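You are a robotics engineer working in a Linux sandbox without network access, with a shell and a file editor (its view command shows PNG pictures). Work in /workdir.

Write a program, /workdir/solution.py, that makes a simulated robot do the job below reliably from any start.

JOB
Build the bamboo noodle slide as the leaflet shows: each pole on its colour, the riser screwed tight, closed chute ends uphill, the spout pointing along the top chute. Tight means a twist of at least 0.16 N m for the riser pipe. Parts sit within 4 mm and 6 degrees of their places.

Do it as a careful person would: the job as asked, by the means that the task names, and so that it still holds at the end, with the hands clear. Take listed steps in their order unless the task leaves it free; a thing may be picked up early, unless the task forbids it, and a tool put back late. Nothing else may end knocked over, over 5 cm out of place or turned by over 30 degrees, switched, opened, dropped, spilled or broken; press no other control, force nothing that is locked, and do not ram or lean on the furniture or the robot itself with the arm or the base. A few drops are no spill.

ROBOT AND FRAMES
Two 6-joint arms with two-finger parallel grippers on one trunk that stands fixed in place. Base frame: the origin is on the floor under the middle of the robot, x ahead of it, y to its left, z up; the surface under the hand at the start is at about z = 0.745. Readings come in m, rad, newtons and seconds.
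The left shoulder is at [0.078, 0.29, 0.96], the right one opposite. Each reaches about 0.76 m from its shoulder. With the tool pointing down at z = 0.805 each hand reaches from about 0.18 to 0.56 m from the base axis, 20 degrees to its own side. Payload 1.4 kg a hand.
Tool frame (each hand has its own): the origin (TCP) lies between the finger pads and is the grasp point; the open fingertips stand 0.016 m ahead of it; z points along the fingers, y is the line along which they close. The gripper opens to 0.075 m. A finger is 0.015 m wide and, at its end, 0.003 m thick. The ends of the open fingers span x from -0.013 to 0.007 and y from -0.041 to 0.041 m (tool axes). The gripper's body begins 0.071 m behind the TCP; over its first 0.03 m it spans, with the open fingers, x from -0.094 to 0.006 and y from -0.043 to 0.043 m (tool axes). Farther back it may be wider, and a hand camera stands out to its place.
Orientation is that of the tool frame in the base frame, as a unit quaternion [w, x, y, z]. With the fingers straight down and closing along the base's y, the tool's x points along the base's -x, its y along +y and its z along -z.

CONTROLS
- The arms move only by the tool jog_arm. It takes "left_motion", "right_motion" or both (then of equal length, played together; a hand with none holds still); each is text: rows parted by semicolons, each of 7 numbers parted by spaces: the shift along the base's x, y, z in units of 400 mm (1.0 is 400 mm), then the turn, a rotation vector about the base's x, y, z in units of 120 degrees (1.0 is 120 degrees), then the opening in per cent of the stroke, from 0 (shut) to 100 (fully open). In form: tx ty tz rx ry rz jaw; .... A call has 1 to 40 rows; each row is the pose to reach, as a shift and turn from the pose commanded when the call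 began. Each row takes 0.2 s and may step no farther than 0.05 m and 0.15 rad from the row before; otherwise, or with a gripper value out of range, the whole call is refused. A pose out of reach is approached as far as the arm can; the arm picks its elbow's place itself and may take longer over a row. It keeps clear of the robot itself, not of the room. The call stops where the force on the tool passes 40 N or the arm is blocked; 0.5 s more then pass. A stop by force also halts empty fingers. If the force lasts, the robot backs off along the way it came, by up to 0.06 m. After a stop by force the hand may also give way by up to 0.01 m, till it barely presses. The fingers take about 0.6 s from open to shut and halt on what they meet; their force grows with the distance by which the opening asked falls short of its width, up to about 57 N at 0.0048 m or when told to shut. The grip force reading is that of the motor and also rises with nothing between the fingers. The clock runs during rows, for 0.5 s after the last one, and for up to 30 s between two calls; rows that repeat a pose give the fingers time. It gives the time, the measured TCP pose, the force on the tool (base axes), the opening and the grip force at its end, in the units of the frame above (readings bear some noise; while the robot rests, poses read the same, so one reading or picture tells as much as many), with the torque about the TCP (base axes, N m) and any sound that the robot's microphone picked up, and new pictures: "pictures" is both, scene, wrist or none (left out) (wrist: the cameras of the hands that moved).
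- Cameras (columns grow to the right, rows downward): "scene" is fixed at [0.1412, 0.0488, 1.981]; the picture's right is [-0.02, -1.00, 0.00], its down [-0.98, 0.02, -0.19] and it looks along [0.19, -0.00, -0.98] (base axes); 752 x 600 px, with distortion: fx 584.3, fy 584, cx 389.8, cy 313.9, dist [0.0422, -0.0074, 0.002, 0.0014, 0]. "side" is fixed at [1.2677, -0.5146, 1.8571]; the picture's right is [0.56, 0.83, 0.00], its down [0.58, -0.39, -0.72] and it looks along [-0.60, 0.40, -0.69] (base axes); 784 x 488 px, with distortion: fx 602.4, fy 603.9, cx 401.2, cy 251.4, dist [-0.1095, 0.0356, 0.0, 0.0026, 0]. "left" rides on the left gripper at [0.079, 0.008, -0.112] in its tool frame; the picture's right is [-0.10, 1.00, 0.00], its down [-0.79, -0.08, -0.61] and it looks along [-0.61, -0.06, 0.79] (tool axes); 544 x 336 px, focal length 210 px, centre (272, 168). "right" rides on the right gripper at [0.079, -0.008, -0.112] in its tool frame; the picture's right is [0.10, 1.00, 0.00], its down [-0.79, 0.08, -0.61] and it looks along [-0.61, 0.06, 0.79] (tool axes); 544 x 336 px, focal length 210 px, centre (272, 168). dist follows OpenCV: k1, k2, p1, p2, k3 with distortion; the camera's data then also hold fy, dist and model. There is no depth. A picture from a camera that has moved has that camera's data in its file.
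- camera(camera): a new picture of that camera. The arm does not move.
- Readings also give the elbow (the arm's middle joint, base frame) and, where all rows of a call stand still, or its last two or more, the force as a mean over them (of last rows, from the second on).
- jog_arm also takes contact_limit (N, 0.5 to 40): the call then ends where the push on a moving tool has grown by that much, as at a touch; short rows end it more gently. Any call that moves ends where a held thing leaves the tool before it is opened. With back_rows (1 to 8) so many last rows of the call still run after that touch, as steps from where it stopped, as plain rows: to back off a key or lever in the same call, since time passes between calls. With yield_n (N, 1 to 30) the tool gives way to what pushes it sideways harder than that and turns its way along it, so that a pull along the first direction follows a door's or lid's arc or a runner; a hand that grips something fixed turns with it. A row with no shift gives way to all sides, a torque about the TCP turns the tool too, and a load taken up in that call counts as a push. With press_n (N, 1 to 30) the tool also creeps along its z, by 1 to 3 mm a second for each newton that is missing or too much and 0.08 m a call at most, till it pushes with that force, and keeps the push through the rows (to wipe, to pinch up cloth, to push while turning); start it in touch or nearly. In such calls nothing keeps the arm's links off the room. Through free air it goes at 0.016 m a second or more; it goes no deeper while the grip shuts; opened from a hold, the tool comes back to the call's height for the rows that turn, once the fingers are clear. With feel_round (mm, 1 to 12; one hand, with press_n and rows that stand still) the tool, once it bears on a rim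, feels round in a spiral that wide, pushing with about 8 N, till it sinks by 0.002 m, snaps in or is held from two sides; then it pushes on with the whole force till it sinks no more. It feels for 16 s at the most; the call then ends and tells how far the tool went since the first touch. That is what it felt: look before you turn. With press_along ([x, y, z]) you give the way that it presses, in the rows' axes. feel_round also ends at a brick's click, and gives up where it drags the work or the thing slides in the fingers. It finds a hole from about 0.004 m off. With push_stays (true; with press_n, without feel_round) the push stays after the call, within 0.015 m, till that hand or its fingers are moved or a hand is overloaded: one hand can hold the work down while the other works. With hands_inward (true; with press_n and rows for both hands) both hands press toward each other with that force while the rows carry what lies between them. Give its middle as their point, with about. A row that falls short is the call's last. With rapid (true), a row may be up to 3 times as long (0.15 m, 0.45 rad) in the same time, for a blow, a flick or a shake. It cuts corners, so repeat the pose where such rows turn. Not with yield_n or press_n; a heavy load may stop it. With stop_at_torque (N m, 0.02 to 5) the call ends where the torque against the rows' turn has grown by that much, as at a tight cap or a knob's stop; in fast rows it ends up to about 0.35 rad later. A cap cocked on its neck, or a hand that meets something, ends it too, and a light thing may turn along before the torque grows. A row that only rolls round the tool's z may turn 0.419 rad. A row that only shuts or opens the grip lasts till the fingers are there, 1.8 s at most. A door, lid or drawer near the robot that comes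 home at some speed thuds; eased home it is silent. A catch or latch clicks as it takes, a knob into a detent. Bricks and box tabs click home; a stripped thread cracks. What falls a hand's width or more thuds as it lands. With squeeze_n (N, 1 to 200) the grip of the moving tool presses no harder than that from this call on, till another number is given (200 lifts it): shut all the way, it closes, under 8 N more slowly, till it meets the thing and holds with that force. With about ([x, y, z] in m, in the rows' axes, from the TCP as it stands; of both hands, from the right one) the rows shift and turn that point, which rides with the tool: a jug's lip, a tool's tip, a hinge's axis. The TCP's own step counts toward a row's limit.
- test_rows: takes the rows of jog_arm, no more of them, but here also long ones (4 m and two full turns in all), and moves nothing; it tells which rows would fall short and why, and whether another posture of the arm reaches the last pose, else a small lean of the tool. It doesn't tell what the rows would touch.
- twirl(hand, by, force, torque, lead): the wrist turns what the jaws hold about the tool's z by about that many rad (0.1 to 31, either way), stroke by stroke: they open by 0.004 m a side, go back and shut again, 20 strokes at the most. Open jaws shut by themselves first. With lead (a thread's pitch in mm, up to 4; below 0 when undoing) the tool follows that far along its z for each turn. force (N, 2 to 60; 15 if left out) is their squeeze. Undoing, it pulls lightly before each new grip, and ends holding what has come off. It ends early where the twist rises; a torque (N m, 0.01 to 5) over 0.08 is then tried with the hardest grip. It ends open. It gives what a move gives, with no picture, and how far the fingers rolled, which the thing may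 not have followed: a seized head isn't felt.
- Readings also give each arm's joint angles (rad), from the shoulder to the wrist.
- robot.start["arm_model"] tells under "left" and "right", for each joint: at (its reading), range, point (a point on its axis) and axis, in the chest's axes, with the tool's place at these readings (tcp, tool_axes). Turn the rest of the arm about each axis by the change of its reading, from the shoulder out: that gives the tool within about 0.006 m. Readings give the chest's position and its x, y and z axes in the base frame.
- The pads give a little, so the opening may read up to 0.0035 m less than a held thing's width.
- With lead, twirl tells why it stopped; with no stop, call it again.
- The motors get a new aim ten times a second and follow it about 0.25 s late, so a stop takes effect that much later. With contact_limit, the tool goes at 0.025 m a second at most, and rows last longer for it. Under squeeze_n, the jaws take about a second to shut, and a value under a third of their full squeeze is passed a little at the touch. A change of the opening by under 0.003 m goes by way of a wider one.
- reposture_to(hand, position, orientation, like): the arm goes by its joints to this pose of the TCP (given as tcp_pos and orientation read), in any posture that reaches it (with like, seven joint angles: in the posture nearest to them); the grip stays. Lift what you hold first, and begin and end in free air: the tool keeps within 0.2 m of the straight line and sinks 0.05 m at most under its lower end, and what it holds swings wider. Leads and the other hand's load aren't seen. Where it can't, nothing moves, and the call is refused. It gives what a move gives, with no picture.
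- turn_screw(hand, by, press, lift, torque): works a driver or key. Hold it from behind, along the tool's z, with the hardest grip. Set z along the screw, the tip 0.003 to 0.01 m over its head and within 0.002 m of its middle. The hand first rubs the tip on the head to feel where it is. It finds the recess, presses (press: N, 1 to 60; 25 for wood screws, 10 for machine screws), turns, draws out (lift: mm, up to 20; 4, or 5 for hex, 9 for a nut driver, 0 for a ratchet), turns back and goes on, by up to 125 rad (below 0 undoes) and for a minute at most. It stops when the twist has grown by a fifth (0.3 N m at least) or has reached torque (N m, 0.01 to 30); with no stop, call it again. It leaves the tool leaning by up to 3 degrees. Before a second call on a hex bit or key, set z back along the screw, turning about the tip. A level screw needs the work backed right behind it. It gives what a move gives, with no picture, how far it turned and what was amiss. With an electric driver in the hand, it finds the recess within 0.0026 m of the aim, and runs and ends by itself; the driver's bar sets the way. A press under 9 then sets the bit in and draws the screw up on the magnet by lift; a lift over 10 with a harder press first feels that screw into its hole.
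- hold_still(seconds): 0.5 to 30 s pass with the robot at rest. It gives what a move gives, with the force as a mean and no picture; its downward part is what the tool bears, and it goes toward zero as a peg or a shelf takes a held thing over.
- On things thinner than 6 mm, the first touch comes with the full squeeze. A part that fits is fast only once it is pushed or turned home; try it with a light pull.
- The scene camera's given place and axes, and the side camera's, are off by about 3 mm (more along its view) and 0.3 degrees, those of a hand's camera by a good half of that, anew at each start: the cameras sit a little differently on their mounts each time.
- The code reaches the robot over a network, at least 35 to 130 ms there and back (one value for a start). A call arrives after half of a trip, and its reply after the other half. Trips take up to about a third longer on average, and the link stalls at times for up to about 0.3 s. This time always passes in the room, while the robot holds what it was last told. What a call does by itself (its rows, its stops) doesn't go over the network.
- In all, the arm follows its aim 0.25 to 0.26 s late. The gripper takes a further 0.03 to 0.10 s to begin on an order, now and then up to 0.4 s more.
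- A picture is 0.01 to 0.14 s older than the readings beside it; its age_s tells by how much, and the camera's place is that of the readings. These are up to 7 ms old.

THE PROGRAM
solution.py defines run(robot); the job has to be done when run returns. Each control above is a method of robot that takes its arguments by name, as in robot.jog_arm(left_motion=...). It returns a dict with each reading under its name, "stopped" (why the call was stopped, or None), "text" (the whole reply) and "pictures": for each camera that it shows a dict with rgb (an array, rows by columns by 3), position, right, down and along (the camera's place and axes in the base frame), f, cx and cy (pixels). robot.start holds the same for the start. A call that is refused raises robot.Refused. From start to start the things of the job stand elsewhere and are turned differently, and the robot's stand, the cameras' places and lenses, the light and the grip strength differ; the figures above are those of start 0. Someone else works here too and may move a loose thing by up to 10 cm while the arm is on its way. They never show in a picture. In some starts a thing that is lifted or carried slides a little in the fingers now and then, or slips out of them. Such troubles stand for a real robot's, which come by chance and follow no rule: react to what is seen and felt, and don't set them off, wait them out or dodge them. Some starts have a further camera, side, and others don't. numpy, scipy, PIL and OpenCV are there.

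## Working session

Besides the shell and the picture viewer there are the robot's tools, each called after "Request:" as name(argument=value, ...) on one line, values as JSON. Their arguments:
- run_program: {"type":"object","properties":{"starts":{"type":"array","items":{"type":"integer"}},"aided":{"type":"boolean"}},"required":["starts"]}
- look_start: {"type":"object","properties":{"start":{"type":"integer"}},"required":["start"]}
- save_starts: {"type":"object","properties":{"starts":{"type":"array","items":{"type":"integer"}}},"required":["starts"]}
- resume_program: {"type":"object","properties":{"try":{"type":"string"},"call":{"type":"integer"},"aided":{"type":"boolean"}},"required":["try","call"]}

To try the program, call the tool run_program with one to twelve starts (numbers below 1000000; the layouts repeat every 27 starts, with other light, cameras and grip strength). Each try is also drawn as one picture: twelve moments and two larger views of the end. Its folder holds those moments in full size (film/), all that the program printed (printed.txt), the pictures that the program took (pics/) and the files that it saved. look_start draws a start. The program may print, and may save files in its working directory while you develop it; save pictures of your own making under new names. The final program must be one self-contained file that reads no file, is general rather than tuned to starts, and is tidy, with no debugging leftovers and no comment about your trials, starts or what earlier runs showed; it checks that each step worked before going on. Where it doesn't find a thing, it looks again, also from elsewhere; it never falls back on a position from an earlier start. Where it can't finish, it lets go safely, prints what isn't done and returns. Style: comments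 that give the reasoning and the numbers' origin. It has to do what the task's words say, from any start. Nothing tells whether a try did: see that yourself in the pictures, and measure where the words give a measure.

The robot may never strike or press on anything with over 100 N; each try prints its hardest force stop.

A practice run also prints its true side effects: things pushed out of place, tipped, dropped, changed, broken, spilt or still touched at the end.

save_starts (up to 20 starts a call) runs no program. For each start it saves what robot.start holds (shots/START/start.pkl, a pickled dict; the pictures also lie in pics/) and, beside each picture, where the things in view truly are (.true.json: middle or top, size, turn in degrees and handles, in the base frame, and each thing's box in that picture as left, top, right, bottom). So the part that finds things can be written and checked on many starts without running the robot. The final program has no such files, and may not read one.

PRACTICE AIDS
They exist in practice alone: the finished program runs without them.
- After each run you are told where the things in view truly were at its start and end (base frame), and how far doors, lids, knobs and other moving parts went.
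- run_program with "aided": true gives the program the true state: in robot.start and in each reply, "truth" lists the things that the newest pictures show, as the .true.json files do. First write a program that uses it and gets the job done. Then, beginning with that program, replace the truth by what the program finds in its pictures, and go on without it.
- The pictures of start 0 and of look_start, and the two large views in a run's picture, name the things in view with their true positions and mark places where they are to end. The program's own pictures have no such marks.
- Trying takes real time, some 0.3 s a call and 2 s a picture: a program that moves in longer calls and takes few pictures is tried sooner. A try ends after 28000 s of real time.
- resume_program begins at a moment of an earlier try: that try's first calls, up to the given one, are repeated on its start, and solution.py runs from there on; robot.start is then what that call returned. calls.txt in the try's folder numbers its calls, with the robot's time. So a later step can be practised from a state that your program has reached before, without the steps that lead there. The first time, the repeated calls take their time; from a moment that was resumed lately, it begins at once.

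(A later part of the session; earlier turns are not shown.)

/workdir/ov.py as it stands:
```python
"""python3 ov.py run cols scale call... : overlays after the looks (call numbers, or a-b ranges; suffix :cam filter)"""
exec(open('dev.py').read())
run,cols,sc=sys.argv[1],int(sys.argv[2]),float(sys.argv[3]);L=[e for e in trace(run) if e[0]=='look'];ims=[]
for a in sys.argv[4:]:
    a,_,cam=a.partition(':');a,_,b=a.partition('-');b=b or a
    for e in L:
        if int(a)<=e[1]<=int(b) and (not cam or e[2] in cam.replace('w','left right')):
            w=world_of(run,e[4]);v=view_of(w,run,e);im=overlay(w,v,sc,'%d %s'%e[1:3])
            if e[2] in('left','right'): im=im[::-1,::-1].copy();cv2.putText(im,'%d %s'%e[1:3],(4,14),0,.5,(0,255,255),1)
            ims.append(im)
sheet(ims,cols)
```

```bash
cd /workdir && sed -n '/^\[32 /,/^\[54 /p' runs/018_start1/log.txt | cut -c1-150; grep -E "shove" runs/018_start5/log.txt | cut -c1-150 | head -30
```

```text
[32 77s] inspect []
[32 77s] MARK cycle
[32 77s] PLAN board -0.0096 right 0.4460 [-0.08    0.0007  0.041 ] [ 0.  0. -1.]
[34 89s] pregrasp board [382.0605 413.    ] [ 0.0001 -0.0001  0.0001 -0.0003  0.0004  0.0008]
[38 94s] at [ 0.0012 -0.0007  0.0002  0.0001 -0.0002  0.0002] [1.2 0.6 1.3]
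[40 96s]  shove 0.0 0.0018 [ 1.8039 -0.5944 -0.0788] [-0.1012  0.352  -0.2183] [-4.1 -2.4  0.8]
[41 97s]  shove 1.5 0.0029 [ 2.9219 -0.7088 -0.2106] [-0.321   0.3264 -0.2161] [-2.2  1.1  2.6]
[42 99s]  shove 3.0 0.0037 [ 3.7661 -0.6201 -0.2416] [-0.3867  0.5968 -0.2975] [-6.4 -1.1  0.8]
[43 100s]  shove 4.5 0.0047 [ 4.7423 -0.7829 -0.3907] [-0.4287  0.7304 -0.2044] [-8.1 -4.8  1.1]
[44 101s]  shove 6.0 0.0062 [ 6.2925 -0.8701 -0.4663] [-0.2926  0.7789 -0.1875] [-8.  -1.3  0. ]
[45 102s]  shove 7.5 0.0117 [11.7031 -0.648  -0.5721] [-0.1498  0.3324 -0.3658] [-8.3 -2.7  1. ]
[46 103s]  shove 7.5 0.0169 [16.9158 -0.6064 -0.588 ] [-0.0026  0.2663 -0.4236] [-9.1 -2.1  0.7]
[47 104s]  shove 7.5 0.0244 [24.4725 -0.6912 -0.4925] [ 0.0846  0.1709 -0.3825] [-8.  -2.2  0.5]
[53 110s] SHOVED board [1185.9532 1292.    ] [0.2942 0.0876 0.764 ] -0.0223
[56 119s] inspect []
[56 119s] MARK cycle
[56 119s] PLAN spout right [ 0.228  -0.0041  0.7639] 3.14 [ 0.0007 -0.0002  0.0243] [-0.483   0.1294 -0.866 ] 0.032
[58 132s] pregrasp spout [ 85.5771 126.    ] [ 0.0004 -0.      0.     -0.0001  0.0002 -0.001 ]
[62 137s] at [-0.0006  0.001  -0.0005  0.0012  0.0008 -0.004 ] [0.1 1.  0.3]
[64 139s]  shove 0.0 0.0054 [ 5.4896 -0.4466 -0.1435] [0.034  0.1514 0.1215] [-0.9  0.3  0.4]
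[65 140s]  shove 0.0 0.0117 [11.7702 -1.0183 -0.3149] [-0.0864  0.0248  0.1955] [-1.5 -0.2  1. ]
[66 142s]  shove 0.0 0.0154 [15.4879 -0.916  -0.184 ] [-0.056   0.346   0.3508] [-0.3 -0.4 -0.1]
[72 146s] SHOVED spout [135.4157 188.    ] [ 0.1956 -0.3437  0.7453] 0.1683
[75 151s] inspect []
[75 151s] MARK cycle
[75 151s] PLAN spout right [ 0.314  -0.0272  0.7639] 2.72 [-0.0006  0.      0.0243] [-0.2588  0.     -0.9659] 0.032
[77 164s] pregrasp spout [ 76.8423 120.    ] [-0.      0.0001  0.      0.0001  0.0004  0.0032]
[81 168s] at [-0.      0.0001 -0.0003  0.0012  0.0028 -0.0018] [-0.8  0.6  1.6]
[82 170s] shut 0.031 0.032 [1.41 1.11 0.71]
[84 173s] load spout [ 0.      0.0001 -0.0003  0.0025  0.0151 -0.0018] [ 74.5133 101.    ] 0.031
[84 173s] then [0.2427 0.0124 0.7639] 1.99
[86 180s] load spout [-0.0001  0.0001 -0.0001  0.0007  0.0175 -0.0026] [ 65.5117 109.    ] 0.031
[92 188s] RESULT spout station [-1.57    2.4942  0.2724] [-0.2103  0.3307 -0.8549] [ 69.3134 121.    ] True
[95 195s] inspect []
[95 195s] MARK cycle
[95 195s] PLAN spout left direct 0.45 [-0.002  0.     0.024] [ 0.  0. -1.] 0.032
[97 208s] pregrasp spout [ 75.4905 116.    ] [ 0.0002  0.     -0.0002  0.0006  0.0032  0.0107]
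[103 214s] at [ 0.0007  0.      0.0015  0.0022 -0.0003 -0.0022] [ 0.7 -1.   0. ]
[104 215s] shut 0.031 0.032 [ 0.42 -0.63  0.01]
[106 218s] load spout [-0.0019  0.     -0.0011  0.0021  0.0032 -0.0032] [54.4736 94.    ] 0.031
[106 218s] then direct 0.08
[108 221s] load spout [-0.0019  0.0001 -0.0012  0.001   0.0021  0.0023] [73.5349 94.    ] 0.031
[114 228s] RESULT spout station [-0.9655  0.3394 -2.9202] [-0.3113  1.0643 -0.4394] [ 82.5976 109.    ] True
[118 235s] inspect []
[118 235s] MARK cycle
[118 235s] PLAN riser left direct 0.21 [-0.0034  0.      0.2478] [ 0.9659  0.     -0.2588] 0.031
[120 248s] pregrasp riser [136.9151 155.    ] [-0.001  -0.0004  0.0001 -0.0044  0.0038  0.    ]
[126 256s] at [ 0.0041 -0.0007  0.0013  0.0018  0.0058  0.0029] [ 1.5  0.1 -0.8]
[127 257s] shut 0.0305 0.031 [-1.85  1.76 -0.42]
[129 260s] load riser [-0.0054  0.     -0.0015 -0.0003 -0.0112  0.0013] [ 99.2867 124.    ] 0.0305
[129 260s] then direct -0.00
[133 267s] load riser [-0.0043  0.0001 -0.0022 -0.0002 -0.0318  0.0007] [111.5533 185.    ] 0.0304
[134 269s] watch 14 [0.001] 0.0018
[138 278s] load riser [-0.0047  0.0002 -0.0016  0.0002 -0.0421 -0.0007] [153.3877 247.    ] 0.0304
[142 280s]  step [ 1.4523  0.3173 19.011 ]
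[143 281s]  step [ 4.6234  0.303  18.6895]
[144 282s]  step [ 5.6572  0.4367 18.5279]
[145 283s]  step [ 5.3658  0.5129 18.1754]
[145 283s] hover [-0.9302 -0.1462] [0.7286 0.8966 0.6564]
[146 285s]  first [19.6648  0.2727 18.1176] [0.1 0.3 4.6]
[149 287s] load riser [-0.0049  0.0002 -0.0014  0.0008 -0.0062 -0.0026] [147.7258 239.    ] 0.0304
[153 290s]  step [ 0.6133 -0.6307 16.1172]
[154 291s]  step [ 0.6376 -1.2056 13.8583]
[155 292s]  step [ 0.7722 -0.6645 13.9636]
[156 293s]  step [ 0.7007 -0.6571 13.8673]
[156 293s] hover [-0.087   0.1446] [0.8051 0.9378 0.7226]
[157 295s]  first [ 7.1407 -1.4693 11.7516] [-3.3  0.7  3.3]
[160 297s] load riser [-0.0049  0.0002 -0.0014  0.0016 -0.0424 -0.0062] [147.8335 234.    ] 0.0304
[164 300s]  step [-4.9245  0.1517 15.9192]
[165 301s]  step [ 0.6605  0.5592 15.9333]
[165 301s] hover [-0.1231 -0.1667] [0.9165 0.9116 0.7314]
[166 303s]  first [12.866  -0.4508 13.4075] [-1.4 -0.1  0.7]
[169 305s] load riser [-0.0038  0.0003 -0.0017  0.0023  0.0065 -0.0076] [158.2567 247.    ] 0.0304
[173 308s]  step [ 0.0293  0.3399 17.0396]
[174 309s]  step [ 1.4942  0.1272 15.378 ]
[175 310s]  step [-0.1589 -1.2208 12.4473]
[176 311s]  step [-0.1181 -0.5461 12.8784]
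[176 311s] hover [-0.1075  0.0478] [0.7595 0.9338 0.6501]
[177 313s]  first [ 4.8957 -0.7101 10.9357] [-3.2  0.1  3.5]
[180 315s] load riser [-0.0027  0.0004 -0.0017  0.0033 -0.0452 -0.0127] [156.6777 229.    ] 0.0304
[184 318s]  step [ 2.6701 -0.1989 22.6734]
[185 319s]  step [-0.4299 -0.145  13.4415]
[185 319s] hover [-0.0447  0.0885] [0.7728 0.8927 0.6447]
[186 322s]  first [ 7.6693 -1.8407 10.6345] [-4.7  1.3  3.8]
[187 324s] TROUBLE the riser does not go in
[187 324s] then direct -0.00
[191 325s] load riser [-0.0025  0.0004 -0.0017  0.0035 -0.0619 -0.0137] [111.74 177.  ] 0.0304
[192 327s] watch 14 [0.0009] 0.0016
[195 330s] load riser [-0.0005  0.0004 -0.0007  0.005  -0.0867 -0.0193] [237.6044 300.    ] 0.0304
[199 333s]  step [-0.3258 -0.2988 16.7813]
[200 334s]  step [-1.8281  1.376  14.4272]
[201 335s]  step [ 0.7936  0.6431 13.9325]
[202 336s]  step [ 1.0489  0.6183 13.9352]
[202 336s] hover [-0.2232 -0.0773] [0.5894 0.7654 0.5599]
[203 338s]  first [13.9717 -1.8214 13.4878] [-0.4  1.3  2.9]
[206 340s] load riser [-0.0004  0.0004  0.0002  0.0045 -0.0386 -0.0162] [237.7949 319.    ] 0.0304
[210 343s]  step [-0.3582 -0.2104 15.29  ]
[211 344s]  step [ 0.5959 -0.4079 14.9009]
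[211 344s] hover [-0.2073  0.0497] [0.6481 0.7835 0.6094]
[212 346s]  first [11.9345 -1.5649 13.1042] [-1.3  0.9  1.4]
[215 348s] load riser [ 0.0011  0.0004  0.0004  0.0031 -0.0091 -0.0104] [249.6058 310.    ] 0.0304
[219 351s]  step [ 0.2488 -0.2524 16.3562]
[220 352s]  step [-0.1011 -0.2243 13.2169]
[220 352s] hover [-0.1213 -0.0123] [0.6912 0.7768 0.6349]
[221 355s]  first [ 2.9519 -1.4452  6.3342] [-3.2  1.3  2.5]
[226 359s] RESULT riser site [ 0.0748 -0.2351  5.579 ] [-0.4441 -0.22   -0.0009] [216.3714 259.    ] True
[231 372s] inspect []
[231 372s] MARK cycle
[231 372s] sweep left 0.1737 59.9999 [ 70. -75.]
[236 383s] watch 14 [0.0005] 0.0005
[247 408s] stroke 10 [-2.53 -2.15 -0.5 ] [0.01] [ 0.0832 -0.2915  6.3612] [0.2924 0.0899] -0.0160 [212.6858 279.    ]
[253 426s] stroke 10 [-1.77 -1.64 -0.04] [0.03] [ 0.0921 -0.5103  5.6742] [0.2926 0.0898] -0.0161 [219.6529 279.    ]
[259 444s] stroke 10 [-1.66 -1.41 -0.08] [0.02] [ 0.0393 -0.6846  5.2219] [0.2927 0.0899] -0.0165 [209.3002 274.    ]
[265 463s] stroke 10 [-1.59 -0.6   0.53] [0.04] [ 0.0057 -0.8451  4.4932] [0.2929 0.0899] -0.0170 [203.3834 270.    ]
[272 483s] stroke 10 [-1.65 -1.67 -0.26] [0.04] [-0.0502 -0.9896  3.694 ] [0.293 0.09 ] -0.0177 [210.2959 267.    ]
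[279 502s] stroke 10 [-1.16 -1.11  0.34] [0.04] [-0.0547 -1.1266  2.9342] [0.2931 0.09  ] -0.0179 [208.5757 270.    ]
[285 521s] stroke 10 [-1.47 -2.12  0.27] [0.02] [-0.097  -1.2722  2.0517] [0.2933 0.0901] -0.0181 [211.1408 270.    ]
[291 539s] stroke 10 [-1.7  -2.28 -0.21] [0.02] [-0.0843 -1.3956  1.6839] [0.2934 0.09  ] -0.0184 [207.297 268.   ]
[304 557s] stroke 0 [-1.1  -1.58 -0.21] [0.09 0.01 0.03 0.02 0.06 0.07 0.01 0.03] [-0.041  -1.2043  1.6879] [0.2936 0.0902] -0.0189 [209.5198 268.    
[318 574s] stroke 30 [-0.62 -1.58 -0.18] [0.24 0.39 0.18 0.16 0.44 0.35 0.14 0.55] [-0.0472 -1.1097  1.665 ] [0.2935 0.0903] -0.0191 [204.5329 265.   
[318 574s] torque 0.2666
[325 594s] inspect []
[325 594s] MARK cycle
[325 594s] PLAN yellow pole right direct 0.05 [-0.0035  0.      0.1847] [ 0.7071  0.     -0.7071] 0.03
[327 599s] pregrasp yellow pole [114.8132 129.    ] [-0.0003  0.0005  0.      0.0022 -0.0013  0.    ]
[332 605s] at [ 0.0005  0.0003  0.0002  0.0015  0.0004 -0.0011] [-1.4 -0.3 -0.5]
[333 606s] shut 0.0288 0.03 [0.34 0.17 0.07]
[335 608s] load yellow pole [-0.0002  0.     -0.0002  0.0021 -0.0072 -0.0021] [ 83.7757 144.    ] 0.0288
[335 608s] then direct -0.00
[339 613s] load yellow pole [-0.0001  0.     -0.0006  0.0047 -0.0046 -0.0047] [141.4949 182.    ] 0.0288
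[340 615s] watch 14 [0.0007] 0.0013
[344 621s] load yellow pole [-0.0006  0.     -0.0003  0.0037 -0.0059 -0.0037] [285.4366 352.    ] 0.0288
[348 624s]  step [-1.561  -1.3444 31.0428]
[349 625s]  step [ 0.1648  1.6146 28.0675]
[350 626s]  step [-0.2175  0.0276 26.9922]
[350 626s] hover [-0.0594 -0.0319] [0.6288 0.6647 0.494 ]
[351 628s]  first [ 0.5686 -0.5386 16.2753] [ 1.4  0.3 -0.2]
[354 631s] load yellow pole [-0.0008 -0.      0.0001  0.0034  0.005  -0.0034] [258.1815 328.    ] 0.0288
[354 631s]  down [0.1487 0.0328 0.1097] [1.4 2.4 1.7]
[359 636s] RESULT yellow pole site [0.2114 0.5697 0.3098] [ 0.1205  0.048  -0.0001] [393.8163 476.    ] True
[364 648s] inspect []
[364 648s] MARK cycle
[364 648s] PLAN black pole right direct 0.05 [-0.0035  0.      0.1644] [ 0.7071  0.     -0.7071] 0.03
[366 653s] pregrasp black pole [112.0818 127.    ] [-0.0003  0.0004 -0.     -0.0003 -0.0011  0.    ]
[370 658s] at [ 0.0014  0.0002 -0.0002  0.003   0.0058  0.0009] [-2.2  0.5 -0.7]
[371 659s] shut 0.0288 0.03 [-0.89  0.06  0.1 ]
[373 662s] load black pole [-0.0002  0.0001  0.0005  0.0077 -0.0087 -0.0077] [ 93.5522 146.    ] 0.0288
[373 662s] then direct -0.00
[377 668s] load black pole [-0.0003  0.      0.0006  0.0081  0.0016 -0.008 ] [104.7469 182.    ] 0.0288
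[378 670s] watch 14 [0.0007] 0.0017
[381 678s] load black pole [-0.0006  0.0001  0.0012  0.0075  0.0034 -0.0073] [237.652 329.   ] 0.0288
[385 681s]  step [ 0.3073 -0.131  32.1136]
[386 682s]  step [-0.0118 -0.3621 28.8375]
[386 682s] hover [-0.0939  0.03  ] [0.4621 0.5256 0.3521]
[387 684s]  first [-0.2188 -0.1182 16.7163] [ 0.7 -0.9  0.5]
[390 686s] load black pole [-0.0005  0.0001  0.0009  0.0063  0.0023 -0.0062] [186.2496 277.    ] 0.0288
[390 686s]  down [ 0.3387  0.3541 -0.0221] [0.1 2.  3.7]
[395 691s] RESULT black pole site [0.3291 0.4873 0.0144] [-0.1209 -0.0303 -0.    ] [318.77 398.  ] True
[399 706s] inspect []
[399 706s] MARK cycle
[399 706s] PLAN blue pole right direct 0.05 [-0.0035  0.      0.1187] [ 0.7071  0.     -0.7071] 0.03
[401 711s] pregrasp blue pole [139.2544 171.    ] [ 0.0003 -0.0003  0.     -0.0005 -0.0015 -0.    ]
[406 717s] at [-0.0005 -0.0007  0.0005  0.0014 -0.0051  0.0004] [-1.3 -0.1 -1.1]
[407 718s] shut 0.0282 0.03 [-1.49 -0.61  0.08]
[409 721s] load blue pole [ 0.0016  0.     -0.     -0.0033 -0.0019  0.0033] [107.0077 149.    ] 0.0281
[409 721s] then direct -0.00
[413 724s] load blue pole [ 0.0017  0.     -0.0002 -0.0037 -0.0032  0.0037] [134.9593 181.    ] 0.0281
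[414 726s] watch 14 [0.0007] 0.0015
[418 734s] load blue pole [ 0.0015  0.      0.0001 -0.0034  0.0032  0.0034] [212.0745 270.    ] 0.0281
[422 736s]  step [ 0.5247  1.987  32.9089]
[423 737s]  step [-1.2236 -0.3715 27.162 ]
[424 738s]  step [-1.1176 -0.6406 26.2418]
[425 739s]  step [ 0.0599  0.1998 27.4537]
[425 739s] hover [-0.1857 -0.0691] [0.6121 0.5856 0.4384]
[426 741s]  first [ 2.9841  3.6332 24.4132] [-0.4 -1.   3.7]
[429 743s] load blue pole [ 0.0013 -0.      0.      0.0005  0.0253 -0.0005] [207.6453 272.    ] 0.0281
[433 746s]  step [ 1.3648  0.0949 33.9174]
[434 747s]  step [-1.0603 -0.6953 26.5804]
[435 748s]  step [-0.3982  0.9572 26.4841]
[436 749s]  step [-1.3059 -0.8774 26.2524]
[436 749s] hover [0.4227 0.2212] [0.6861 0.6056 0.4945]
[437 751s]  first [ 0.2952  0.1617 17.0535] [0.1 0.1 1.4]
[440 754s] load blue pole [ 0.0015 -0.     -0.      0.0013  0.0273 -0.0014] [207.2277 277.    ] 0.0281
[440 754s]  down [ 0.5326 -0.1586  0.0868] [-2.6 -0.5  3.8]
[445 760s] RESULT blue pole site [ 0.3705 -0.309   0.0926] [ 0.0574 -0.2319  0.0001] [255.9426 302.    ] True
[450 774s] inspect []
[450 774s] MARK cycle
[450 774s] PLAN white pole right direct 0.05 [-0.0035  0.      0.1077] [ 0.7071  0.     -0.7071] 0.03
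[452 780s] pregrasp white pole [130.3004 158.    ] [-0.0001 -0.001  -0.      0.0011 -0.0003  0.    ]
[458 786s] at [ 0.0004 -0.0005  0.0005  0.002  -0.0006  0.0001] [ 1.9 -0.5 -0.7]
[459 788s] shut 0.0282 0.03 [ 1.07 -0.65 -0.08]
[461 790s] load white pole [-0.0014 -0.     -0.0016  0.0068 -0.0037 -0.0068] [120.0667 156.    ] 0.0282
[461 790s] then direct -0.00
[465 796s] load white pole [-0.0018 -0.     -0.0008  0.0099  0.0052 -0.0098] [144.6585 189.    ] 0.0282
[466 798s] watch 14 [0.0007] 0.0011
[469 806s] load white pole [-0.0022 -0.     -0.0003  0.0086  0.004  -0.0085] [219.7706 286.    ] 0.0282
[473 809s]  step [-2.1183 -1.0629 29.6904]
[474 810s]  step [ 0.4078  0.9087 28.8496]
[474 810s] hover [-0.0076 -0.225 ] [0.5022 0.4907 0.3531]
[475 813s]  first [-0.11    0.6364 16.5519] [0.  0.1 0.1]
[478 816s] load white pole [-0.0023 -0.     -0.0004  0.0055  0.0103 -0.0054] [181.547 227.   ] 0.0281
[478 816s]  down [0.4842 0.2424 0.2329] [-1.  -0.9  5.9]
[483 822s] RESULT white pole site [0.303  0.2622 0.2891] [-0.0489  0.0641  0.    ] [268.5721 310.    ] True
[487 833s] inspect []
[487 833s] MARK cycle
[487 833s] PLAN red pole left direct 0.34 [-0.0036  0.      0.0608] [ 0.866  0.    -0.5  ] 0.03
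[490 842s] pregrasp red pole [135.8729 162.    ] [ 0.0001  0.0005  0.     -0.0001 -0.001  -0.    ]
[494 846s] at [-0.0005 -0.0004 -0.0012  0.0028  0.0017 -0.0047] [ 2.  -2.4  0.2]
[495 847s] shut 0.0288 0.03 [-2.47  2.17  0.12]
[497 849s] load red pole [-0.0006 -0.0001  0.     -0.0086  0.0118  0.0148] [ 93.7857 132.    ] 0.0288
[497 849s] then direct 0.17
[501 856s] load red pole [-0.0004  0.     -0.0003 -0.0088  0.0097  0.0152] [122.3534 158.    ] 0.0287
[502 858s] watch 14 [0.0006] 0.0008
[505 864s] load red pole [-0.0005  0.     -0.0002 -0.0091 -0.004   0.016 ] [238.0888 318.    ] 0.0287
[509 866s]  step [-1.8466  1.206  28.9458]
[510 867s]  step [ 0.6204 -1.366  27.8368]
[511 868s]  step [ 0.3573 -0.9122 27.5349]
[511 868s] hover [-0.0448 -0.0116] [0.4298 0.4653 0.3567]
[512 870s]  first [ 0.555  -0.0977 15.7998] [-0.3  0.2  0.7]
[515 873s] load red pole [-0.0006 -0.     -0.0003 -0.0076 -0.0073  0.0134] [210.8734 278.    ] 0.0287
[515 873s]  down [ 0.3252 -0.7931  0.3856] [-0.4  2.2  5.4]
[520 878s] RESULT red pole site [-0.0701 -0.524   0.6442] [-0.2313  0.3436  0.0007] [327.4978 409.    ] True
< truncated lines 223-364 >
...24s] RESULT tub site [-0.0913  1.2083  0.8417] [-0.011   0.1524  0.    ] [527.1588 732.    ] True
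[813 1336s] inspect ['red pole 14/34']
[813 1336s] MARK cycle
[813 1336s] PLAN strainer left direct 0.38 [0.0001 0.0634 0.0331] [-0.2588 -0.2008 -0.9448] 0.0114
[815 1340s] pregrasp strainer [137.5694 160.    ] [ 0.0007  0.0001 -0.0001  0.0001  0.0003  0.    ]
[820 1346s] at [ 0.0009  0.0006  0.0007 -0.0024  0.0014 -0.0021] [-1.7 -1.5  0.8]
[821 1347s] shut 0.0109 0.0114 [-2.51 -0.56  0.79]
[823 1349s] load strainer [ 0.0002 -0.0001 -0.0027  0.0242  0.0299 -0.0007] [ 52.2788 167.    ] 0.0109
[823 1349s] refit strainer 52.2787 167.0 (0.1748, 0.5645, 0.4784) [-0.0013 -0.0009  0.0031 -0.0374  0.0657  0.0013]
[823 1349s] then direct 0.24
[828 1362s] load strainer [ 0.001  -0.0002 -0.0035  0.0335  0.0295  0.0017] [130.7036 260.    ] 0.0107
[828 1362s] refit strainer 130.7036 260.0 (0.7199, 0.3602, 0.8831) [-0.0002 -0.003   0.0049 -0.1275  0.0016  0.043 ]
[829 1366s] watch 14 [0.0006] 0.0008
[833 1375s] load strainer [ 0.0003  0.0014 -0.0003  0.1585  0.0371  0.032 ] [285.7299 332.    ] 0.0107
[837 1378s]  step [ 0.2538  0.6042 20.9502]
[838 1379s]  step [-0.6325 -0.2425 19.4118]
[838 1379s] hover [ 0.3356 -0.217 ] [0.404  0.3532 0.3353]
[839 1381s]  first [ 0.146  -0.3394  6.0335] [-0.6  1.1  2.3]
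[842 1384s] load strainer [ 0.0003  0.0017 -0.0003  0.1605  0.0393  0.0322] [259.1005 327.    ] 0.0106
[842 1384s]  down [ 0.3214 -0.2486 -0.5715] [0.4 0.3 6.3]
[847 1389s] RESULT strainer site [-0.0128 -0.1561 -0.9793] [ 0.3523  0.1718 -0.0005] [253.0371 317.    ] True
[852 1403s] inspect ['red pole 14/34']
[852 1403s] MARK cycle
[852 1403s] PLAN medium chute left direct 0.40 [ 0.002 -0.     0.024] [-0.  0. -1.] 0.052
[854 1408s] pregrasp medium chute [177.729 196.   ] [-0.0005  0.0001  0.0001  0.0001  0.0005  0.0003]
[859 1413s] at [-0.0012 -0.0003  0.0003  0.0025 -0.0007  0.0018] [-1.6 -0.9  0.3]
[860 1414s] shut 0.0509 0.052 [2.25 1.47 0.65]
[862 1416s] load medium chute [ 0.0013  0.0001 -0.0005  0.0048  0.0002 -0.0008] [104.501 108.   ] 0.0509
[862 1416s] then direct 0.21
[867 1428s] load medium chute [ 0.0015 -0.0001 -0.0023 -0.0431  0.0001  0.0013] [194.3054 218.    ] 0.0506
[868 1430s] watch 14 [0.0006] 0.0008
[872 1444s] load medium chute [ 0.0017 -0.     -0.0025 -0.0507 -0.0017  0.0013] [332.6778 485.    ] 0.0506
[876 1447s]  step [-1.0319  0.3722 13.8134]
[877 1448s]  step [-1.8411  0.0664 13.0942]
[878 1449s]  step [-1.7128 -0.061  11.9228]
[879 1450s]  step [-1.5793 -0.0455 11.833 ]
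[879 1450s] hover [ 0.044  -0.0049] [0.4184 0.3548 0.2873]
[880 1452s]  first [-1.0688 -1.4515  0.9258] [ 0.7 -0.3  1.1]
[883 1453s] load medium chute [ 0.0005  0.     -0.0027 -0.0488 -0.0056  0.0019] [263.5379 371.    ] 0.0506
[883 1453s]  down [-2.3373 -1.1817  0.4902] [ 1.7 -0.7  5.9]
[888 1458s] RESULT medium chute site [-2.3343 -1.356   0.5898] [0.0649 0.2841 0.0022] [385.7778 525.    ] True
[893 1473s] inspect []
[893 1473s] MARK cycle
[893 1473s] PLAN short chute left [0.4805 0.3924 0.745 ] 2.09 [-0.028 -0.     0.024] [-0.  0. -1.] 0.052
[895 1478s] pregrasp short chute [156.3943 177.    ] [ 0.0001 -0.0001  0.      0.0006  0.0001  0.0003]
[899 1483s] at [-0.0004 -0.     -0.      0.0017 -0.0015  0.0012] [-0.2 -0.1  1.4]
[901 1486s]  shove 0.0 0.0046 [4.6913 0.2931 0.3311] [-0.0613  0.332  -0.1027] [-1.8  0.7  0.1]
[902 1487s]  shove 0.0 0.0095 [9.5668 0.3775 0.1006] [-0.0423  0.1937 -0.0438] [-1.9 -0.2  1.6]
[903 1488s]  shove 0.0 0.0143 [14.3422 -0.1642 -0.1081] [ 0.0705  0.1914 -0.09  ] [-2.6  1.1  1.3]
[904 1489s]  shove 0.0 0.0201 [20.1978  0.7011 -0.0685] [ 0.1116  0.098  -0.0944] [-1.5  0.3  0.3]
[905 1490s]  shove 0.0 0.0249 [24.9486  0.7572 -0.2515] [ 0.0716  0.2433 -0.1334] [-2.5 -0.3  1.6]
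[906 1491s]  shove 0.0 0.0256 [25.6743  1.0348 -0.0132] [ 0.0222  0.5334 -0.122 ] [-1.9 -0.3  1.5]
[907 1492s]  shove 1.5 0.0318 [31.8014  1.2178 -0.1629] [ 0.2403 -0.4121 -0.0583] [ 1.3 -0.2  0.8]
[913 1498s] SHOVED short chute [213.7784 235.    ] [0.2788 0.3663 0.7444] 3.0585
[916 1502s] inspect []
[916 1502s] MARK cycle
[916 1502s] PLAN short chute left [0.4886 0.3836 0.745 ] 1.76 [ 0.002 -0.     0.024] [-0.  0. -1.] 0.052
[918 1507s] pregrasp short chute [151.7438 168.    ] [-0.0001  0.      0.      0.0014 -0.0016 -0.0003]
[922 1512s] at [ 0.0004  0.0006  0.0004 -0.0033 -0.0048  0.0006] [0.6 0.1 0.9]
[923 1513s] shut 0.0506 0.052 [-0.01 -0.07  1.1 ]
[925 1516s] load short chute [ 0.0001  0.     -0.0007  0.0173 -0.001  -0.003 ] [113.6666 136.    ] 0.0506
[925 1516s] then [0.4551 0.3548 0.745 ] 1.59
[927 1521s] load short chute [ 0.0002  0.     -0.0007  0.0268 -0.0005 -0.0032] [105.3255 129.    ] 0.0506
[933 1528s] RESULT short chute station [-1.3137  3.2288 -1.2228] [ 0.1906 -0.0624  0.0836] [158.8859 175.    ] True
[936 1533s] inspect []
[936 1533s] MARK cycle
[936 1533s] PLAN short chute left direct 0.38 [-0.0118 -0.      0.0233] [-0.2588  0.     -0.9659] 0.052
[938 1538s] pregrasp short chute [149.1485 162.    ] [-0.0002 -0.     -0.0001  0.0003  0.0003  0.0006]
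[942 1542s] at [ 0.0002 -0.0002  0.0006  0.0014 -0.002   0.0032] [0.9 0.1 0.5]
[943 1544s] shut 0.0508 0.052 [-2.32 -0.4   0.61]
[945 1546s] load short chute [-0.0006  0.     -0.0004 -0.0032 -0.0005 -0.0023] [125.3551 149.    ] 0.0508
[945 1546s] then direct 0.08
[949 1554s] load short chute [-0.0006  0.0001 -0.0002 -0.006   0.0023 -0.0016] [184.3819 234.    ] 0.0508
[950 1556s] watch 14 [0.0006] 0.0008
[953 1560s] load short chute [-0.0008  0.     -0.0002 -0.013   0.0057  0.    ] [306.1183 415.    ] 0.0508
[957 1564s]  step [-1.1243  0.0329 14.4364]
[958 1564s]  step [-1.2025 -0.2313 12.1604]
[959 1565s]  step [-1.9718  0.0185 15.4095]
[960 1566s]  step [-1.6203  0.6986 13.3209]
[960 1566s] hover [ 0.262  -0.0491] [0.5047 0.4751 0.3783]
[961 1568s]  first [0.3983 1.1685 0.7065] [ 0.4 -0.3  1. ]
[964 1570s] load short chute [-0.0011  0.     -0.0002 -0.0095  0.0154 -0.0004] [267.7009 355.    ] 0.0508
[964 1570s]  down [0.0984 0.9542 0.7741] [-2.9  4.7  0.7]
[969 1575s] RESULT short chute site [0.1013 0.7085 0.6753] [-0.2035 -0.0474 -0.3454] [328.8695 412.    ] True
[973 1587s] inspect []
[973 1587s] MARK cycle
[973 1587s] PLAN long chute left direct 0.95 [-0.0008  0.      0.0243] [ 0.5   -0.    -0.866] 0.052
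[975 1592s] pregrasp long chute [156.4558 160.    ] [-0.     -0.0003  0.0001  0.0001 -0.0002  0.0002]
[981 1599s] at [ 0.0005  0.0002  0.0014 -0.0021  0.0023  0.0005] [-0.2  1.1 -0.1]
[983 1602s]  shove 0.0 0.0061 [ 6.1679  0.8197 -0.1453] [-0.056   0.1931  0.0105] [-2.1 -0.7  0.1]
[984 1603s]  shove 0.0 0.0114 [11.4555  1.209  -0.2025] [ 0.1082  0.2263 -0.0627] [-2.4 -0.7  1.1]
[985 1604s]  shove 0.0 0.0167 [16.7961  1.3194 -0.2634] [ 0.1023  0.2914 -0.0753] [-2.3  0.2  0. ]
[986 1606s]  shove 0.0 0.0214 [21.4721  1.7753 -0.3564] [ 0.0772  0.3134 -0.1012] [-2.1 -0.8 -0.4]
[987 1607s]  shove 0.0 0.0268 [26.8653  1.6956 -0.3251] [ 0.1298  0.3009 -0.203 ] [-2.6 -0.8  0. ]
[988 1608s]  shove 0.0 0.0305 [30.5268  2.3664 -0.0825] [ 0.2051  0.1844 -0.1363] [-1.7 -0.3 -0.8]
[994 1613s] SHOVED long chute [200.8648 225.    ] [0.3302 0.4592 0.7438] 3.1415
[997 1619s] inspect []
[997 1619s] MARK cycle
[997 1619s] PLAN long chute left direct 0.93 [-0.0008  0.      0.0243] [ 0.5   -0.    -0.866] 0.052
[999 1625s] pregrasp long chute [157.6653 161.    ] [-0.     -0.0003  0.0001  0.0003 -0.     -0.0013]
[1003 1630s] at [ 0.0001  0.0006  0.0012  0.0018 -0.0009 -0.002 ] [2.8 0.4 0.5]
[1004 1631s] shut 0.0509 0.052 [-0.5  -0.55  0.09]
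[1006 1633s] load long chute [-0.0003 -0.     -0.0013 -0.0001  0.0014  0.0002] [76.9199 82.    ] 0.0509
[1006 1633s] then direct 0.50
[1011 1645s] load long chute [-0.0007  0.0001 -0.0012  0.0127 -0.0007  0.0075] [196.7647 264.    ] 0.0509
[1012 1647s] watch 14 [0.0007] 0.0008
[1016 1654s] load long chute [-0.0008  0.0001 -0.0011  0.0133 -0.0008  0.007 ] [145.7436 259.    ] 0.0509
[1020 1657s]  step [-1.582  -0.2064 14.7161]
[1021 1658s]  step [-0.8837 -0.0463 10.1657]
[1021 1658s] hover [-0.0966 -0.0356] [0.6858 0.3936 0.3793]
[1022 1660s]  first [0.7123 1.2056 1.0139] [ 1.4 -0.3  2.4]
[1025 1661s] load long chute [-0.0007  0.     -0.0015  0.0136 -0.0218  0.0074] [141.9618 223.    ] 0.0509
[1025 1661s]  down [1.5074 1.1165 0.7964] [ 2.6 -0.6  3. ]
[1030 1666s] RESULT long chute site [2.1131 0.2607 0.5998] [ 0.0616  0.269  -0.0204] [319.795 358.   ] True
[1035 1679s] inspect []
[1035 1679s] MARK cycle
[1035 1679s] PLAN long chute right direct 0.24 [ 0.0042 -0.      0.0223] [-0.5    0.    -0.866] 0.052
[1038 1687s] pregrasp long chute [140.6989 153.    ] [-0.0008  0.0001 -0.0002  0.0003  0.0017  0.0003]
[1044 1693s] at [ 0.0002  0.0008  0.0014 -0.005   0.0003  0.0016] [1.2 0.1 0. ]
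[1045 1695s] shut 0.0509 0.052 [-1.29 -1.59  0.55]
[1047 1699s] load long chute [-0.0005  0.     -0.0015 -0.001   0.0014  0.0021] [126.7928 136.    ] 0.0509
[1047 1699s] then direct 0.07
[1051 1701s] load long chute [ 0.0007  0.0002 -0.0022  0.0048  0.0014 -0.0016] [290.6822 339.    ] 0.0509
[1052 1703s] watch 14 [0.0007] 0.0009
[1055 1709s] load long chute [-0.0002  0.0002 -0.0017  0.007   0.0022 -0.0025] [268.1139 411.    ] 0.0509
[1059 1712s]  step [-1.6773 -1.0205 12.1952]
[1060 1713s]  step [-1.7768 -0.4139 11.3852]
[1061 1714s]  step [-1.7767 -0.3169 11.3869]
[1062 1715s]  step [-1.5417  0.1791 12.0305]
[1062 1715s] hover [-0.0357 -0.0382] [0.4641 0.4954 0.4053]
[1063 1718s]  first [-0.3259  0.459   0.5605] [3.  1.6 0.3]
[1066 1719s] load long chute [-0.0005  0.0001 -0.0016  0.0088  0.0085 -0.0039] [275.568 429.   ] 0.0509
[1066 1719s]  down [-1.2247  1.0054  0.3591] [2.9 2.1 2.3]
[1071 1724s] RESULT long chute site [-1.0404  1.559   0.0491] [ 0.38    0.1754 -0.2917] [347.9496 517.    ] True
[1076 1736s] inspect []
[1076 1736s] MARK cycle
[1076 1736s] PLAN spout left direct 1.66 [-0.0018 -0.0011  0.0239] [ 0.6124  0.3536 -0.7071] 0.032
[1078 1742s] pregrasp spout [ 84.421 119.   ] [-0.0006  0.0004 -0.      0.      0.0012 -0.0031]
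[1084 1749s] at [ 0.0002 -0.0014 -0.0026  0.0014 -0.0018 -0.0061] [-0.4  3.5  6.1]
[1085 1750s] shut 0.0307 0.032 [-0.71  3.13  4.92]
[1087 1752s] load spout [ 0.0005 -0.0001  0.0022  0.0148  0.0068  0.0097] [112.1169 127.    ] 0.0307
[1087 1752s] then direct 0.57
[1091 1758s] load spout [ 0.0007 -0.      0.002   0.0158  0.0079  0.0218] [177.4924 205.    ] 0.0307
[1092 1760s] watch 14 [0.0009] 0.0011
[1095 1766s] load spout [ 0.0007 -0.      0.002   0.0123  0.0019  0.0184] [151.8846 185.    ] 0.0307
[1099 1769s]  step [-0.1901  0.124  17.5638]
[1100 1770s]  step [-0.0692 -0.0135 15.3308]
[1100 1770s] hover [-0.1366  0.2745] [0.5235 0.44   0.3772]
[1101 1772s]  first [-0.8162 -0.1104  3.6961] [0.6 0.5 0.4]
[1104 1774s] load spout [ 0.0007 -0.0001  0.002   0.0113 -0.0038  0.0172] [142.0485 171.    ] 0.0307
[1104 1774s]  down [-0.174   1.1714  0.3932] [1.  1.6 2.7]
[1109 1780s] RESULT spout site [-0.3138  1.071  -0.6788] [ 0.6861  1.623  -0.4457] [110.7726 152.    ] True
[1113 1790s] inspect []
[1113 1790s] MARK cycle
[1113 1790s] FINAL riser [-0.2 -0.4  0.8] [-0.1 -0.  -0. ]
[1113 1790s] FINAL yellow pole [0.1 0.1 0.4] [-0.  -0.1 -0. ]
[1113 1790s] FINAL black pole [ 0.   0.5 -0.1] [-0.1  0.2  0. ]
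[1113 1790s] FINAL blue pole [ 0.1 -0.1  0.2] [-0.1 -0.1 -0. ]
[1113 1790s] FINAL white pole [0.2 0.4 0.2] [-0.  0.  0.]
[1113 1790s] FINAL red pole [-0.1 -0.2  0.8] [-0.   0.3  0. ]
[1113 1790s] FINAL fork [ 0.   0.6 -0. ] [-0.2 -0.1 -0.7]
[1113 1790s] FINAL fork [-0.1  0.2  0.2] [ 0.2 -0.1 -0.2]
[1113 1790s] FINAL fork [0.2 0.3 0.1] [-0.1 -0.  -0.5]
[1113 1790s] FINAL fork [-0.  -0.5  0.2] [-0.   0.2  0.1]
[1113 1790s] FINAL fork [ 0.5 -0.4 -0.1] [-0.2  0.2 -0.1]
[1113 1790s] FINAL tub [0.3 1.6 0.5] [ 0.1 -0.1  0. ]
[1113 1790s] FINAL strainer [-0.2 -0.7 -0.7] [-0.1  0.3  0. ]
[1113 1790s] FINAL medium chute [-1.4 -1.4  0.7] [0.2 0.4 0. ]
[1113 1790s] FINAL short chute [1.  0.8 0.5] [-0.   0.1 -0.3]
[1113 1790s] FINAL long chute [-0.4  1.1 -0.2] [-0.1  0.2 -0.3]
[1113 1790s] FINAL spout [-0.2  0.9 -0.4] [ 0.9  1.7 -0.4]
[1113 1790s] real 1616 s, robot calls 1476 s, 436 pics
[39 83s]  shove 0.0 0.0012 [ 1.2136 -0.4713 -0.0481] [-0.2773  0.7456 -0.2614] [-3.1 -3.2  0.2]
[40 84s]  shove 1.5 0.0023 [ 2.3867 -0.7726 -0.1155] [-0.441   1.0321 -0.3821] [-4.8 -3.3  1. ]
[41 86s]  shove 3.0 0.0031 [ 3.1132 -0.6901 -0.3425] [-0.4115  1.2914 -0.4924] [-7.4 -2.7  0.6]
[42 87s]  shove 4.5 0.0049 [ 4.9069 -0.8592 -0.3341] [-0.2333  1.3257 -0.3402] [-7.4 -1.2  1.3]
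[43 88s]  shove 6.0 0.0081 [ 8.1201 -1.1545 -0.5957] [-0.098   1.1512 -0.2304] [-8.9 -3.1  1.5]
[44 89s]  shove 6.0 0.0114 [11.4379 -0.9472 -0.2351] [-0.0206  1.2181 -0.2363] [-8.3 -2.9  1.4]
[45 90s]  shove 6.0 0.0154 [15.4326 -0.9599 -0.2045] [ 0.0184  1.0237 -0.0469] [-7.6 -2.2  0.8]
[46 91s]  shove 6.0 0.0192 [19.2435 -1.1171 -0.4352] [ 0.0275  1.1017 -0.0025] [-10.6  -6.7   1.3]
[47 92s]  shove 6.0 0.0226 [22.635  -1.3389 -0.2929] [-0.1175  1.3951 -0.0052] [-8.7 -2.3 -0.6]
[48 93s]  shove 6.0 0.0256 [25.6911 -0.7204 -0.1671] [-0.1185  1.4379  0.1605] [-6.8 -1.8  0.4]
[49 94s]  shove 6.0 0.0256 [25.6911 -0.7204 -0.1671] [-0.1185  1.4379  0.1605] [-7.95 -1.92  0.39]
[50 95s]  shove 7.5 0.0264 [26.4189 -0.8675 -0.2527] [-0.1125  1.3481  0.0914] [-7.7  0.4  1.8]
[51 96s]  shove 9.0 0.0298 [29.8982 -0.5323 -0.3683] [0.0001 0.792  0.0292] [-7.9 -2.   0.9]
[69 132s]  shove 0.0 0.0064 [ 6.463  -1.5739 -0.0776] [-0.2319 -0.0303  0.0307] [-1.6  0.2  1.7]
[70 133s]  shove 0.0 0.0116 [11.64   -0.7801 -0.0906] [-0.0739  0.4336  0.1984] [-1.2 -0.1  2. ]
[71 134s]  shove 0.0 0.0177 [17.7892 -1.0496 -0.2956] [-0.2382  0.3811  0.1978] [-1.2  0.9  0.6]
[72 135s]  shove 0.0 0.0196 [19.6735 -1.2958 -0.3011] [-0.2311  0.4501  0.1673] [-1.9  1.4  0.8]
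[661 1082s]  shove 0.0 0.0037 [ 3.7965  0.5155 -2.1668] [ 0.0212  0.5201 -0.1082] [-2.3 -0.4  1.5]
[662 1084s]  shove 0.0 0.0064 [ 6.4076  0.6951 -2.8749] [ 0.0615  0.8038 -0.1842] [-1.1 -0.7  0.1]
[663 1084s]  shove 0.0 0.0095 [ 9.507   1.1013 -2.7116] [ 0.0707  0.804  -0.1731] [-2.4 -0.3  0.4]
[664 1086s]  shove 0.0 0.0128 [12.8098  1.2568 -2.4014] [ 0.0454  0.7961 -0.1483] [-2.2 -0.4  0.2]
[665 1087s]  shove 0.0 0.0153 [15.3096  1.1194 -2.9393] [ 0.0341  0.8666 -0.1621] [-1.8 -0.3  1.1]
[666 1088s]  shove 0.0 0.0177 [17.7072  1.1419 -2.4233] [ 0.0191  0.8521 -0.132 ] [-1.7 -0.4  0.9]
[667 1088s]  shove 0.0 0.0199 [19.9802  1.3244 -2.8844] [ 0.0486  0.8939 -0.203 ] [-1.5  0.5  0.4]
[668 1090s]  shove 0.0 0.0217 [21.776   1.2562 -3.2762] [ 0.0457  1.0239 -0.2074] [-1.4  0.  -0.3]
[669 1091s]  shove 1.5 0.0367 [36.7603  1.019  -0.566 ] [-0.3395 -1.4915 -0.0721] [-2.3  0.7 -0.3]
[670 1092s]  shove 1.5 0.0513 [51.366   1.0005  0.1278] [-0.3725 -1.6986 -0.0174] [-1.9  0.6  1. ]
[761 1236s]  shove 0.0 0.0051 [ 5.1722  0.7984 -0.2403] [-0.0238  0.4921  0.0085] [-2.6 -1.1  0.5]
[762 1237s]  shove 0.0 0.0084 [ 8.4257  0.6264 -0.2263] [-0.0366  0.5437 -0.0097] [-2.  -0.6  0.1]
[763 1238s]  shove 0.0 0.0084 [ 8.4398  0.5939 -0.2248] [ 0.0028  0.5647 -0.0577] [-2.6 -1.1  1.1]
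```

```bash
cd /workdir && sed -n '/^class Trace/,$p' m/40_sight.py
```

```text
class Trace:
    """The visible edges of one shape in one view, and the picture's edges that may be theirs.

    Its seven unknowns are the shape's twist in the camera's frame and a swelling of its outline,
    which bloom and blur cause and which must not pass for a change of distance."""

    SPACING = 3.0

    def __init__(self, rays, me, shape, T):
        self.view = view = rays.view
        T = inv(view.T) @ T
        facing = (shape.normals @ inv(T)[:3, 3] > shape.levels)[shape.sides]
        ends = apply(T, shape.points)[shape.edges[(facing[:, 0] != facing[:, 1]) | (facing[:, 0] & shape.sharp)]]
        a, b = ends[:, 0], ends[:, 1]
        steps = norm(np.cross(a, b)) / np.maximum((a[:, 2] + b[:, 2]) / 2, 0.04) ** 2 * view.f[0] / self.SPACING
        steps = np.minimum(steps, 150) * (np.maximum(a[:, 2], b[:, 2]) > 0.02)
        total = np.cumsum(steps)
        marks = np.arange(0.5, steps.sum())
        k = np.searchsorted(total, marks)
        P = b[k] + (a[k] - b[k]) * ((total[k] - marks) / steps[k])[:, None]
        inside = view.shows(P)
        P, k = P[inside], k[inside]
        self.count = len(P)
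        if not self.count:
            return
        uv = view.pixels(P)
        n = unit(view.pixels(P + 1e-4 * unit(b[k] - a[k])) - uv)[:, ::-1] * [-1, 1]
        beside = uv + n * np.array([-0.15, 0.15, -1.6, 1.6])[:, None, None]
        depth, paint, owner = (x.reshape(4, -1) for x in rays.at(beside.reshape(-1, 2)))
        mine = owner == me
        masked = (paint == ROBOT) & ~mine & (depth < P[:, 2] + 0.01)
        ok = (depth[:2].min(0) > P[:, 2] - 0.0015) & mine[:2].any(0) & ~masked.any(0)
        P, self.uv, self.n, self.paint, mine = P[ok], uv[ok], n[ok], paint[2:, ok], mine[:, ok]
        self.count = len(P)
        if not self.count:
            return
        # A crease between faces of one colour may be lit alike on both sides: its lack proves nothing.
        self.telling = self.paint[0] != self.paint[1]
        g = np.c_[self.n * view.f / P[:, 2:], -(self.n * view.f * P[:, :2]).sum(1) / P[:, 2] ** 2]
        self.J = np.c_[g, np.cross(P, g), mine[0] * 1.0 - mine[1]]
        # Noise of half a pixel, and the models are good to about half a millimetre.
        self.weight = np.where(self.telling, 1, 0.4) / (0.5 ** 2 + (0.0005 * view.f[0] / P[:, 2]) ** 2)
        # What all edges of a thing share does not average out.
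        middle = P.mean(0)
        A = adjoint(shift(*middle))
        self.floor = np.diag([0.0] * 6 + [0.25 ** 2])
        self.floor[:6, :6] = A @ spread([0.0002 + 0.12 * middle[2] / view.f[0]] * 3, [0.0015] * 3) @ A.T

    def scan(self, reach):
        """Finds the three best edges across each point that have the right colours on both sides."""
        self.reach = reach
        t = np.arange(-2 * math.ceil(reach) - 5, 2 * math.ceil(reach) + 6) / 2
        line = self.uv[:, None] + self.n[:, None] * t[:, None]
        aside = self.n[:, None, ::-1] * [1, -1]
        colour = sum(sample(self.view.rgb, line + aside * s) for s in (-1, 0, 1)) / 3
        slope = norm(colour[:, 5:-3] - colour[:, 3:-5])
        before, here, after = slope[:, :-2], slope[:, 1:-1], slope[:, 2:]
        tint = self.view.tint(colour)
        fit = ((0.08 + 0.92 * likeness(tint[:, 1:-9], self.paint[0][:, None]))
               * (0.08 + 0.92 * likeness(tint[:, 9:-1], self.paint[1][:, None])))
        sharp = np.clip((here / (colour[:, 5:-5].mean(2) + 25) - 0.03) / 0.13, 0, 1)
        score = sharp * fit * ((here >= before) & (here > after))
        best = np.argsort(-score * np.exp(-(t[5:-5] / reach) ** 2 / 2), 1)[:, :3]
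        offset = t[5:-5] + 0.25 * (before - after) / np.minimum(before - 2 * here + after, -1e-6)
        self.score = np.take_along_axis(score, best, 1)
        self.offset = np.take_along_axis(offset, best, 1).clip(-99, 99)

    def equations(self, y, blur):
        pull = self.score / (1 + ((self.offset - (self.J @ y)[:, None]) / blur) ** 2) ** 2
        target = (pull * self.offset).sum(1) / (pull.sum(1) + 1e-9)
        weighted = self.J.T * (pull.max(1) * self.weight / max(1, blur))
        return weighted @ self.J, weighted @ target

    def confirmed(self, y):
        """How many points that ought to show as edges do, and how many there are."""
        close = np.exp(-((self.offset - (self.J @ y)[:, None]) / 1.3) ** 2)
        return (np.minimum(2.5 * self.score, 1) * close).max(1)[self.telling].sum(), self.telling.sum()


def align(traces, jacobians, P, taken, reach):
    """One round of fitting: from the prior covariance P and the step taken so far to the whole step.

    Returns that step, the loss of covariance, and each trace's own seven unknowns."""
    A = np.vstack([np.pad(J, ((0, 1), (0, 0))) for J in jacobians])
    blocks = [slice(k, k + 7) for k in range(0, len(A), 7)]
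    S = A @ P @ A.T
    for trace, b in zip(traces, blocks):
        S[b, b] += trace.floor
        doubt = np.sqrt(((trace.J @ S[b, b]) * trace.J).sum(1).mean())
        trace.scan(np.clip(2.5 * doubt + 1, 2, reach))
    before, y, H, g = A @ taken, np.zeros(len(A)), np.zeros_like(S), np.zeros(len(A))
    for share in (0.6, 0.45, 0.33, 0.24, 0.17, 0.12, 0.1):
        for trace, b in zip(traces, blocks):
            H[b, b], g[b] = trace.equations(y[b], max(share * trace.reach, 0.9))
        M = np.eye(len(A)) + H @ S
        k = np.linalg.solve(M, g + H @ before)
        y = S @ k - before
    AP = A @ P
    return AP.T @ k, AP.T @ np.linalg.solve(M, H) @ AP, [y[b] for b in blocks]
```

```bash
cd /workdir && python3 ov.py 018_start1 2 1.25 133:side 138:w 149:right >/dev/null; echo ok
```

```text
ok
```

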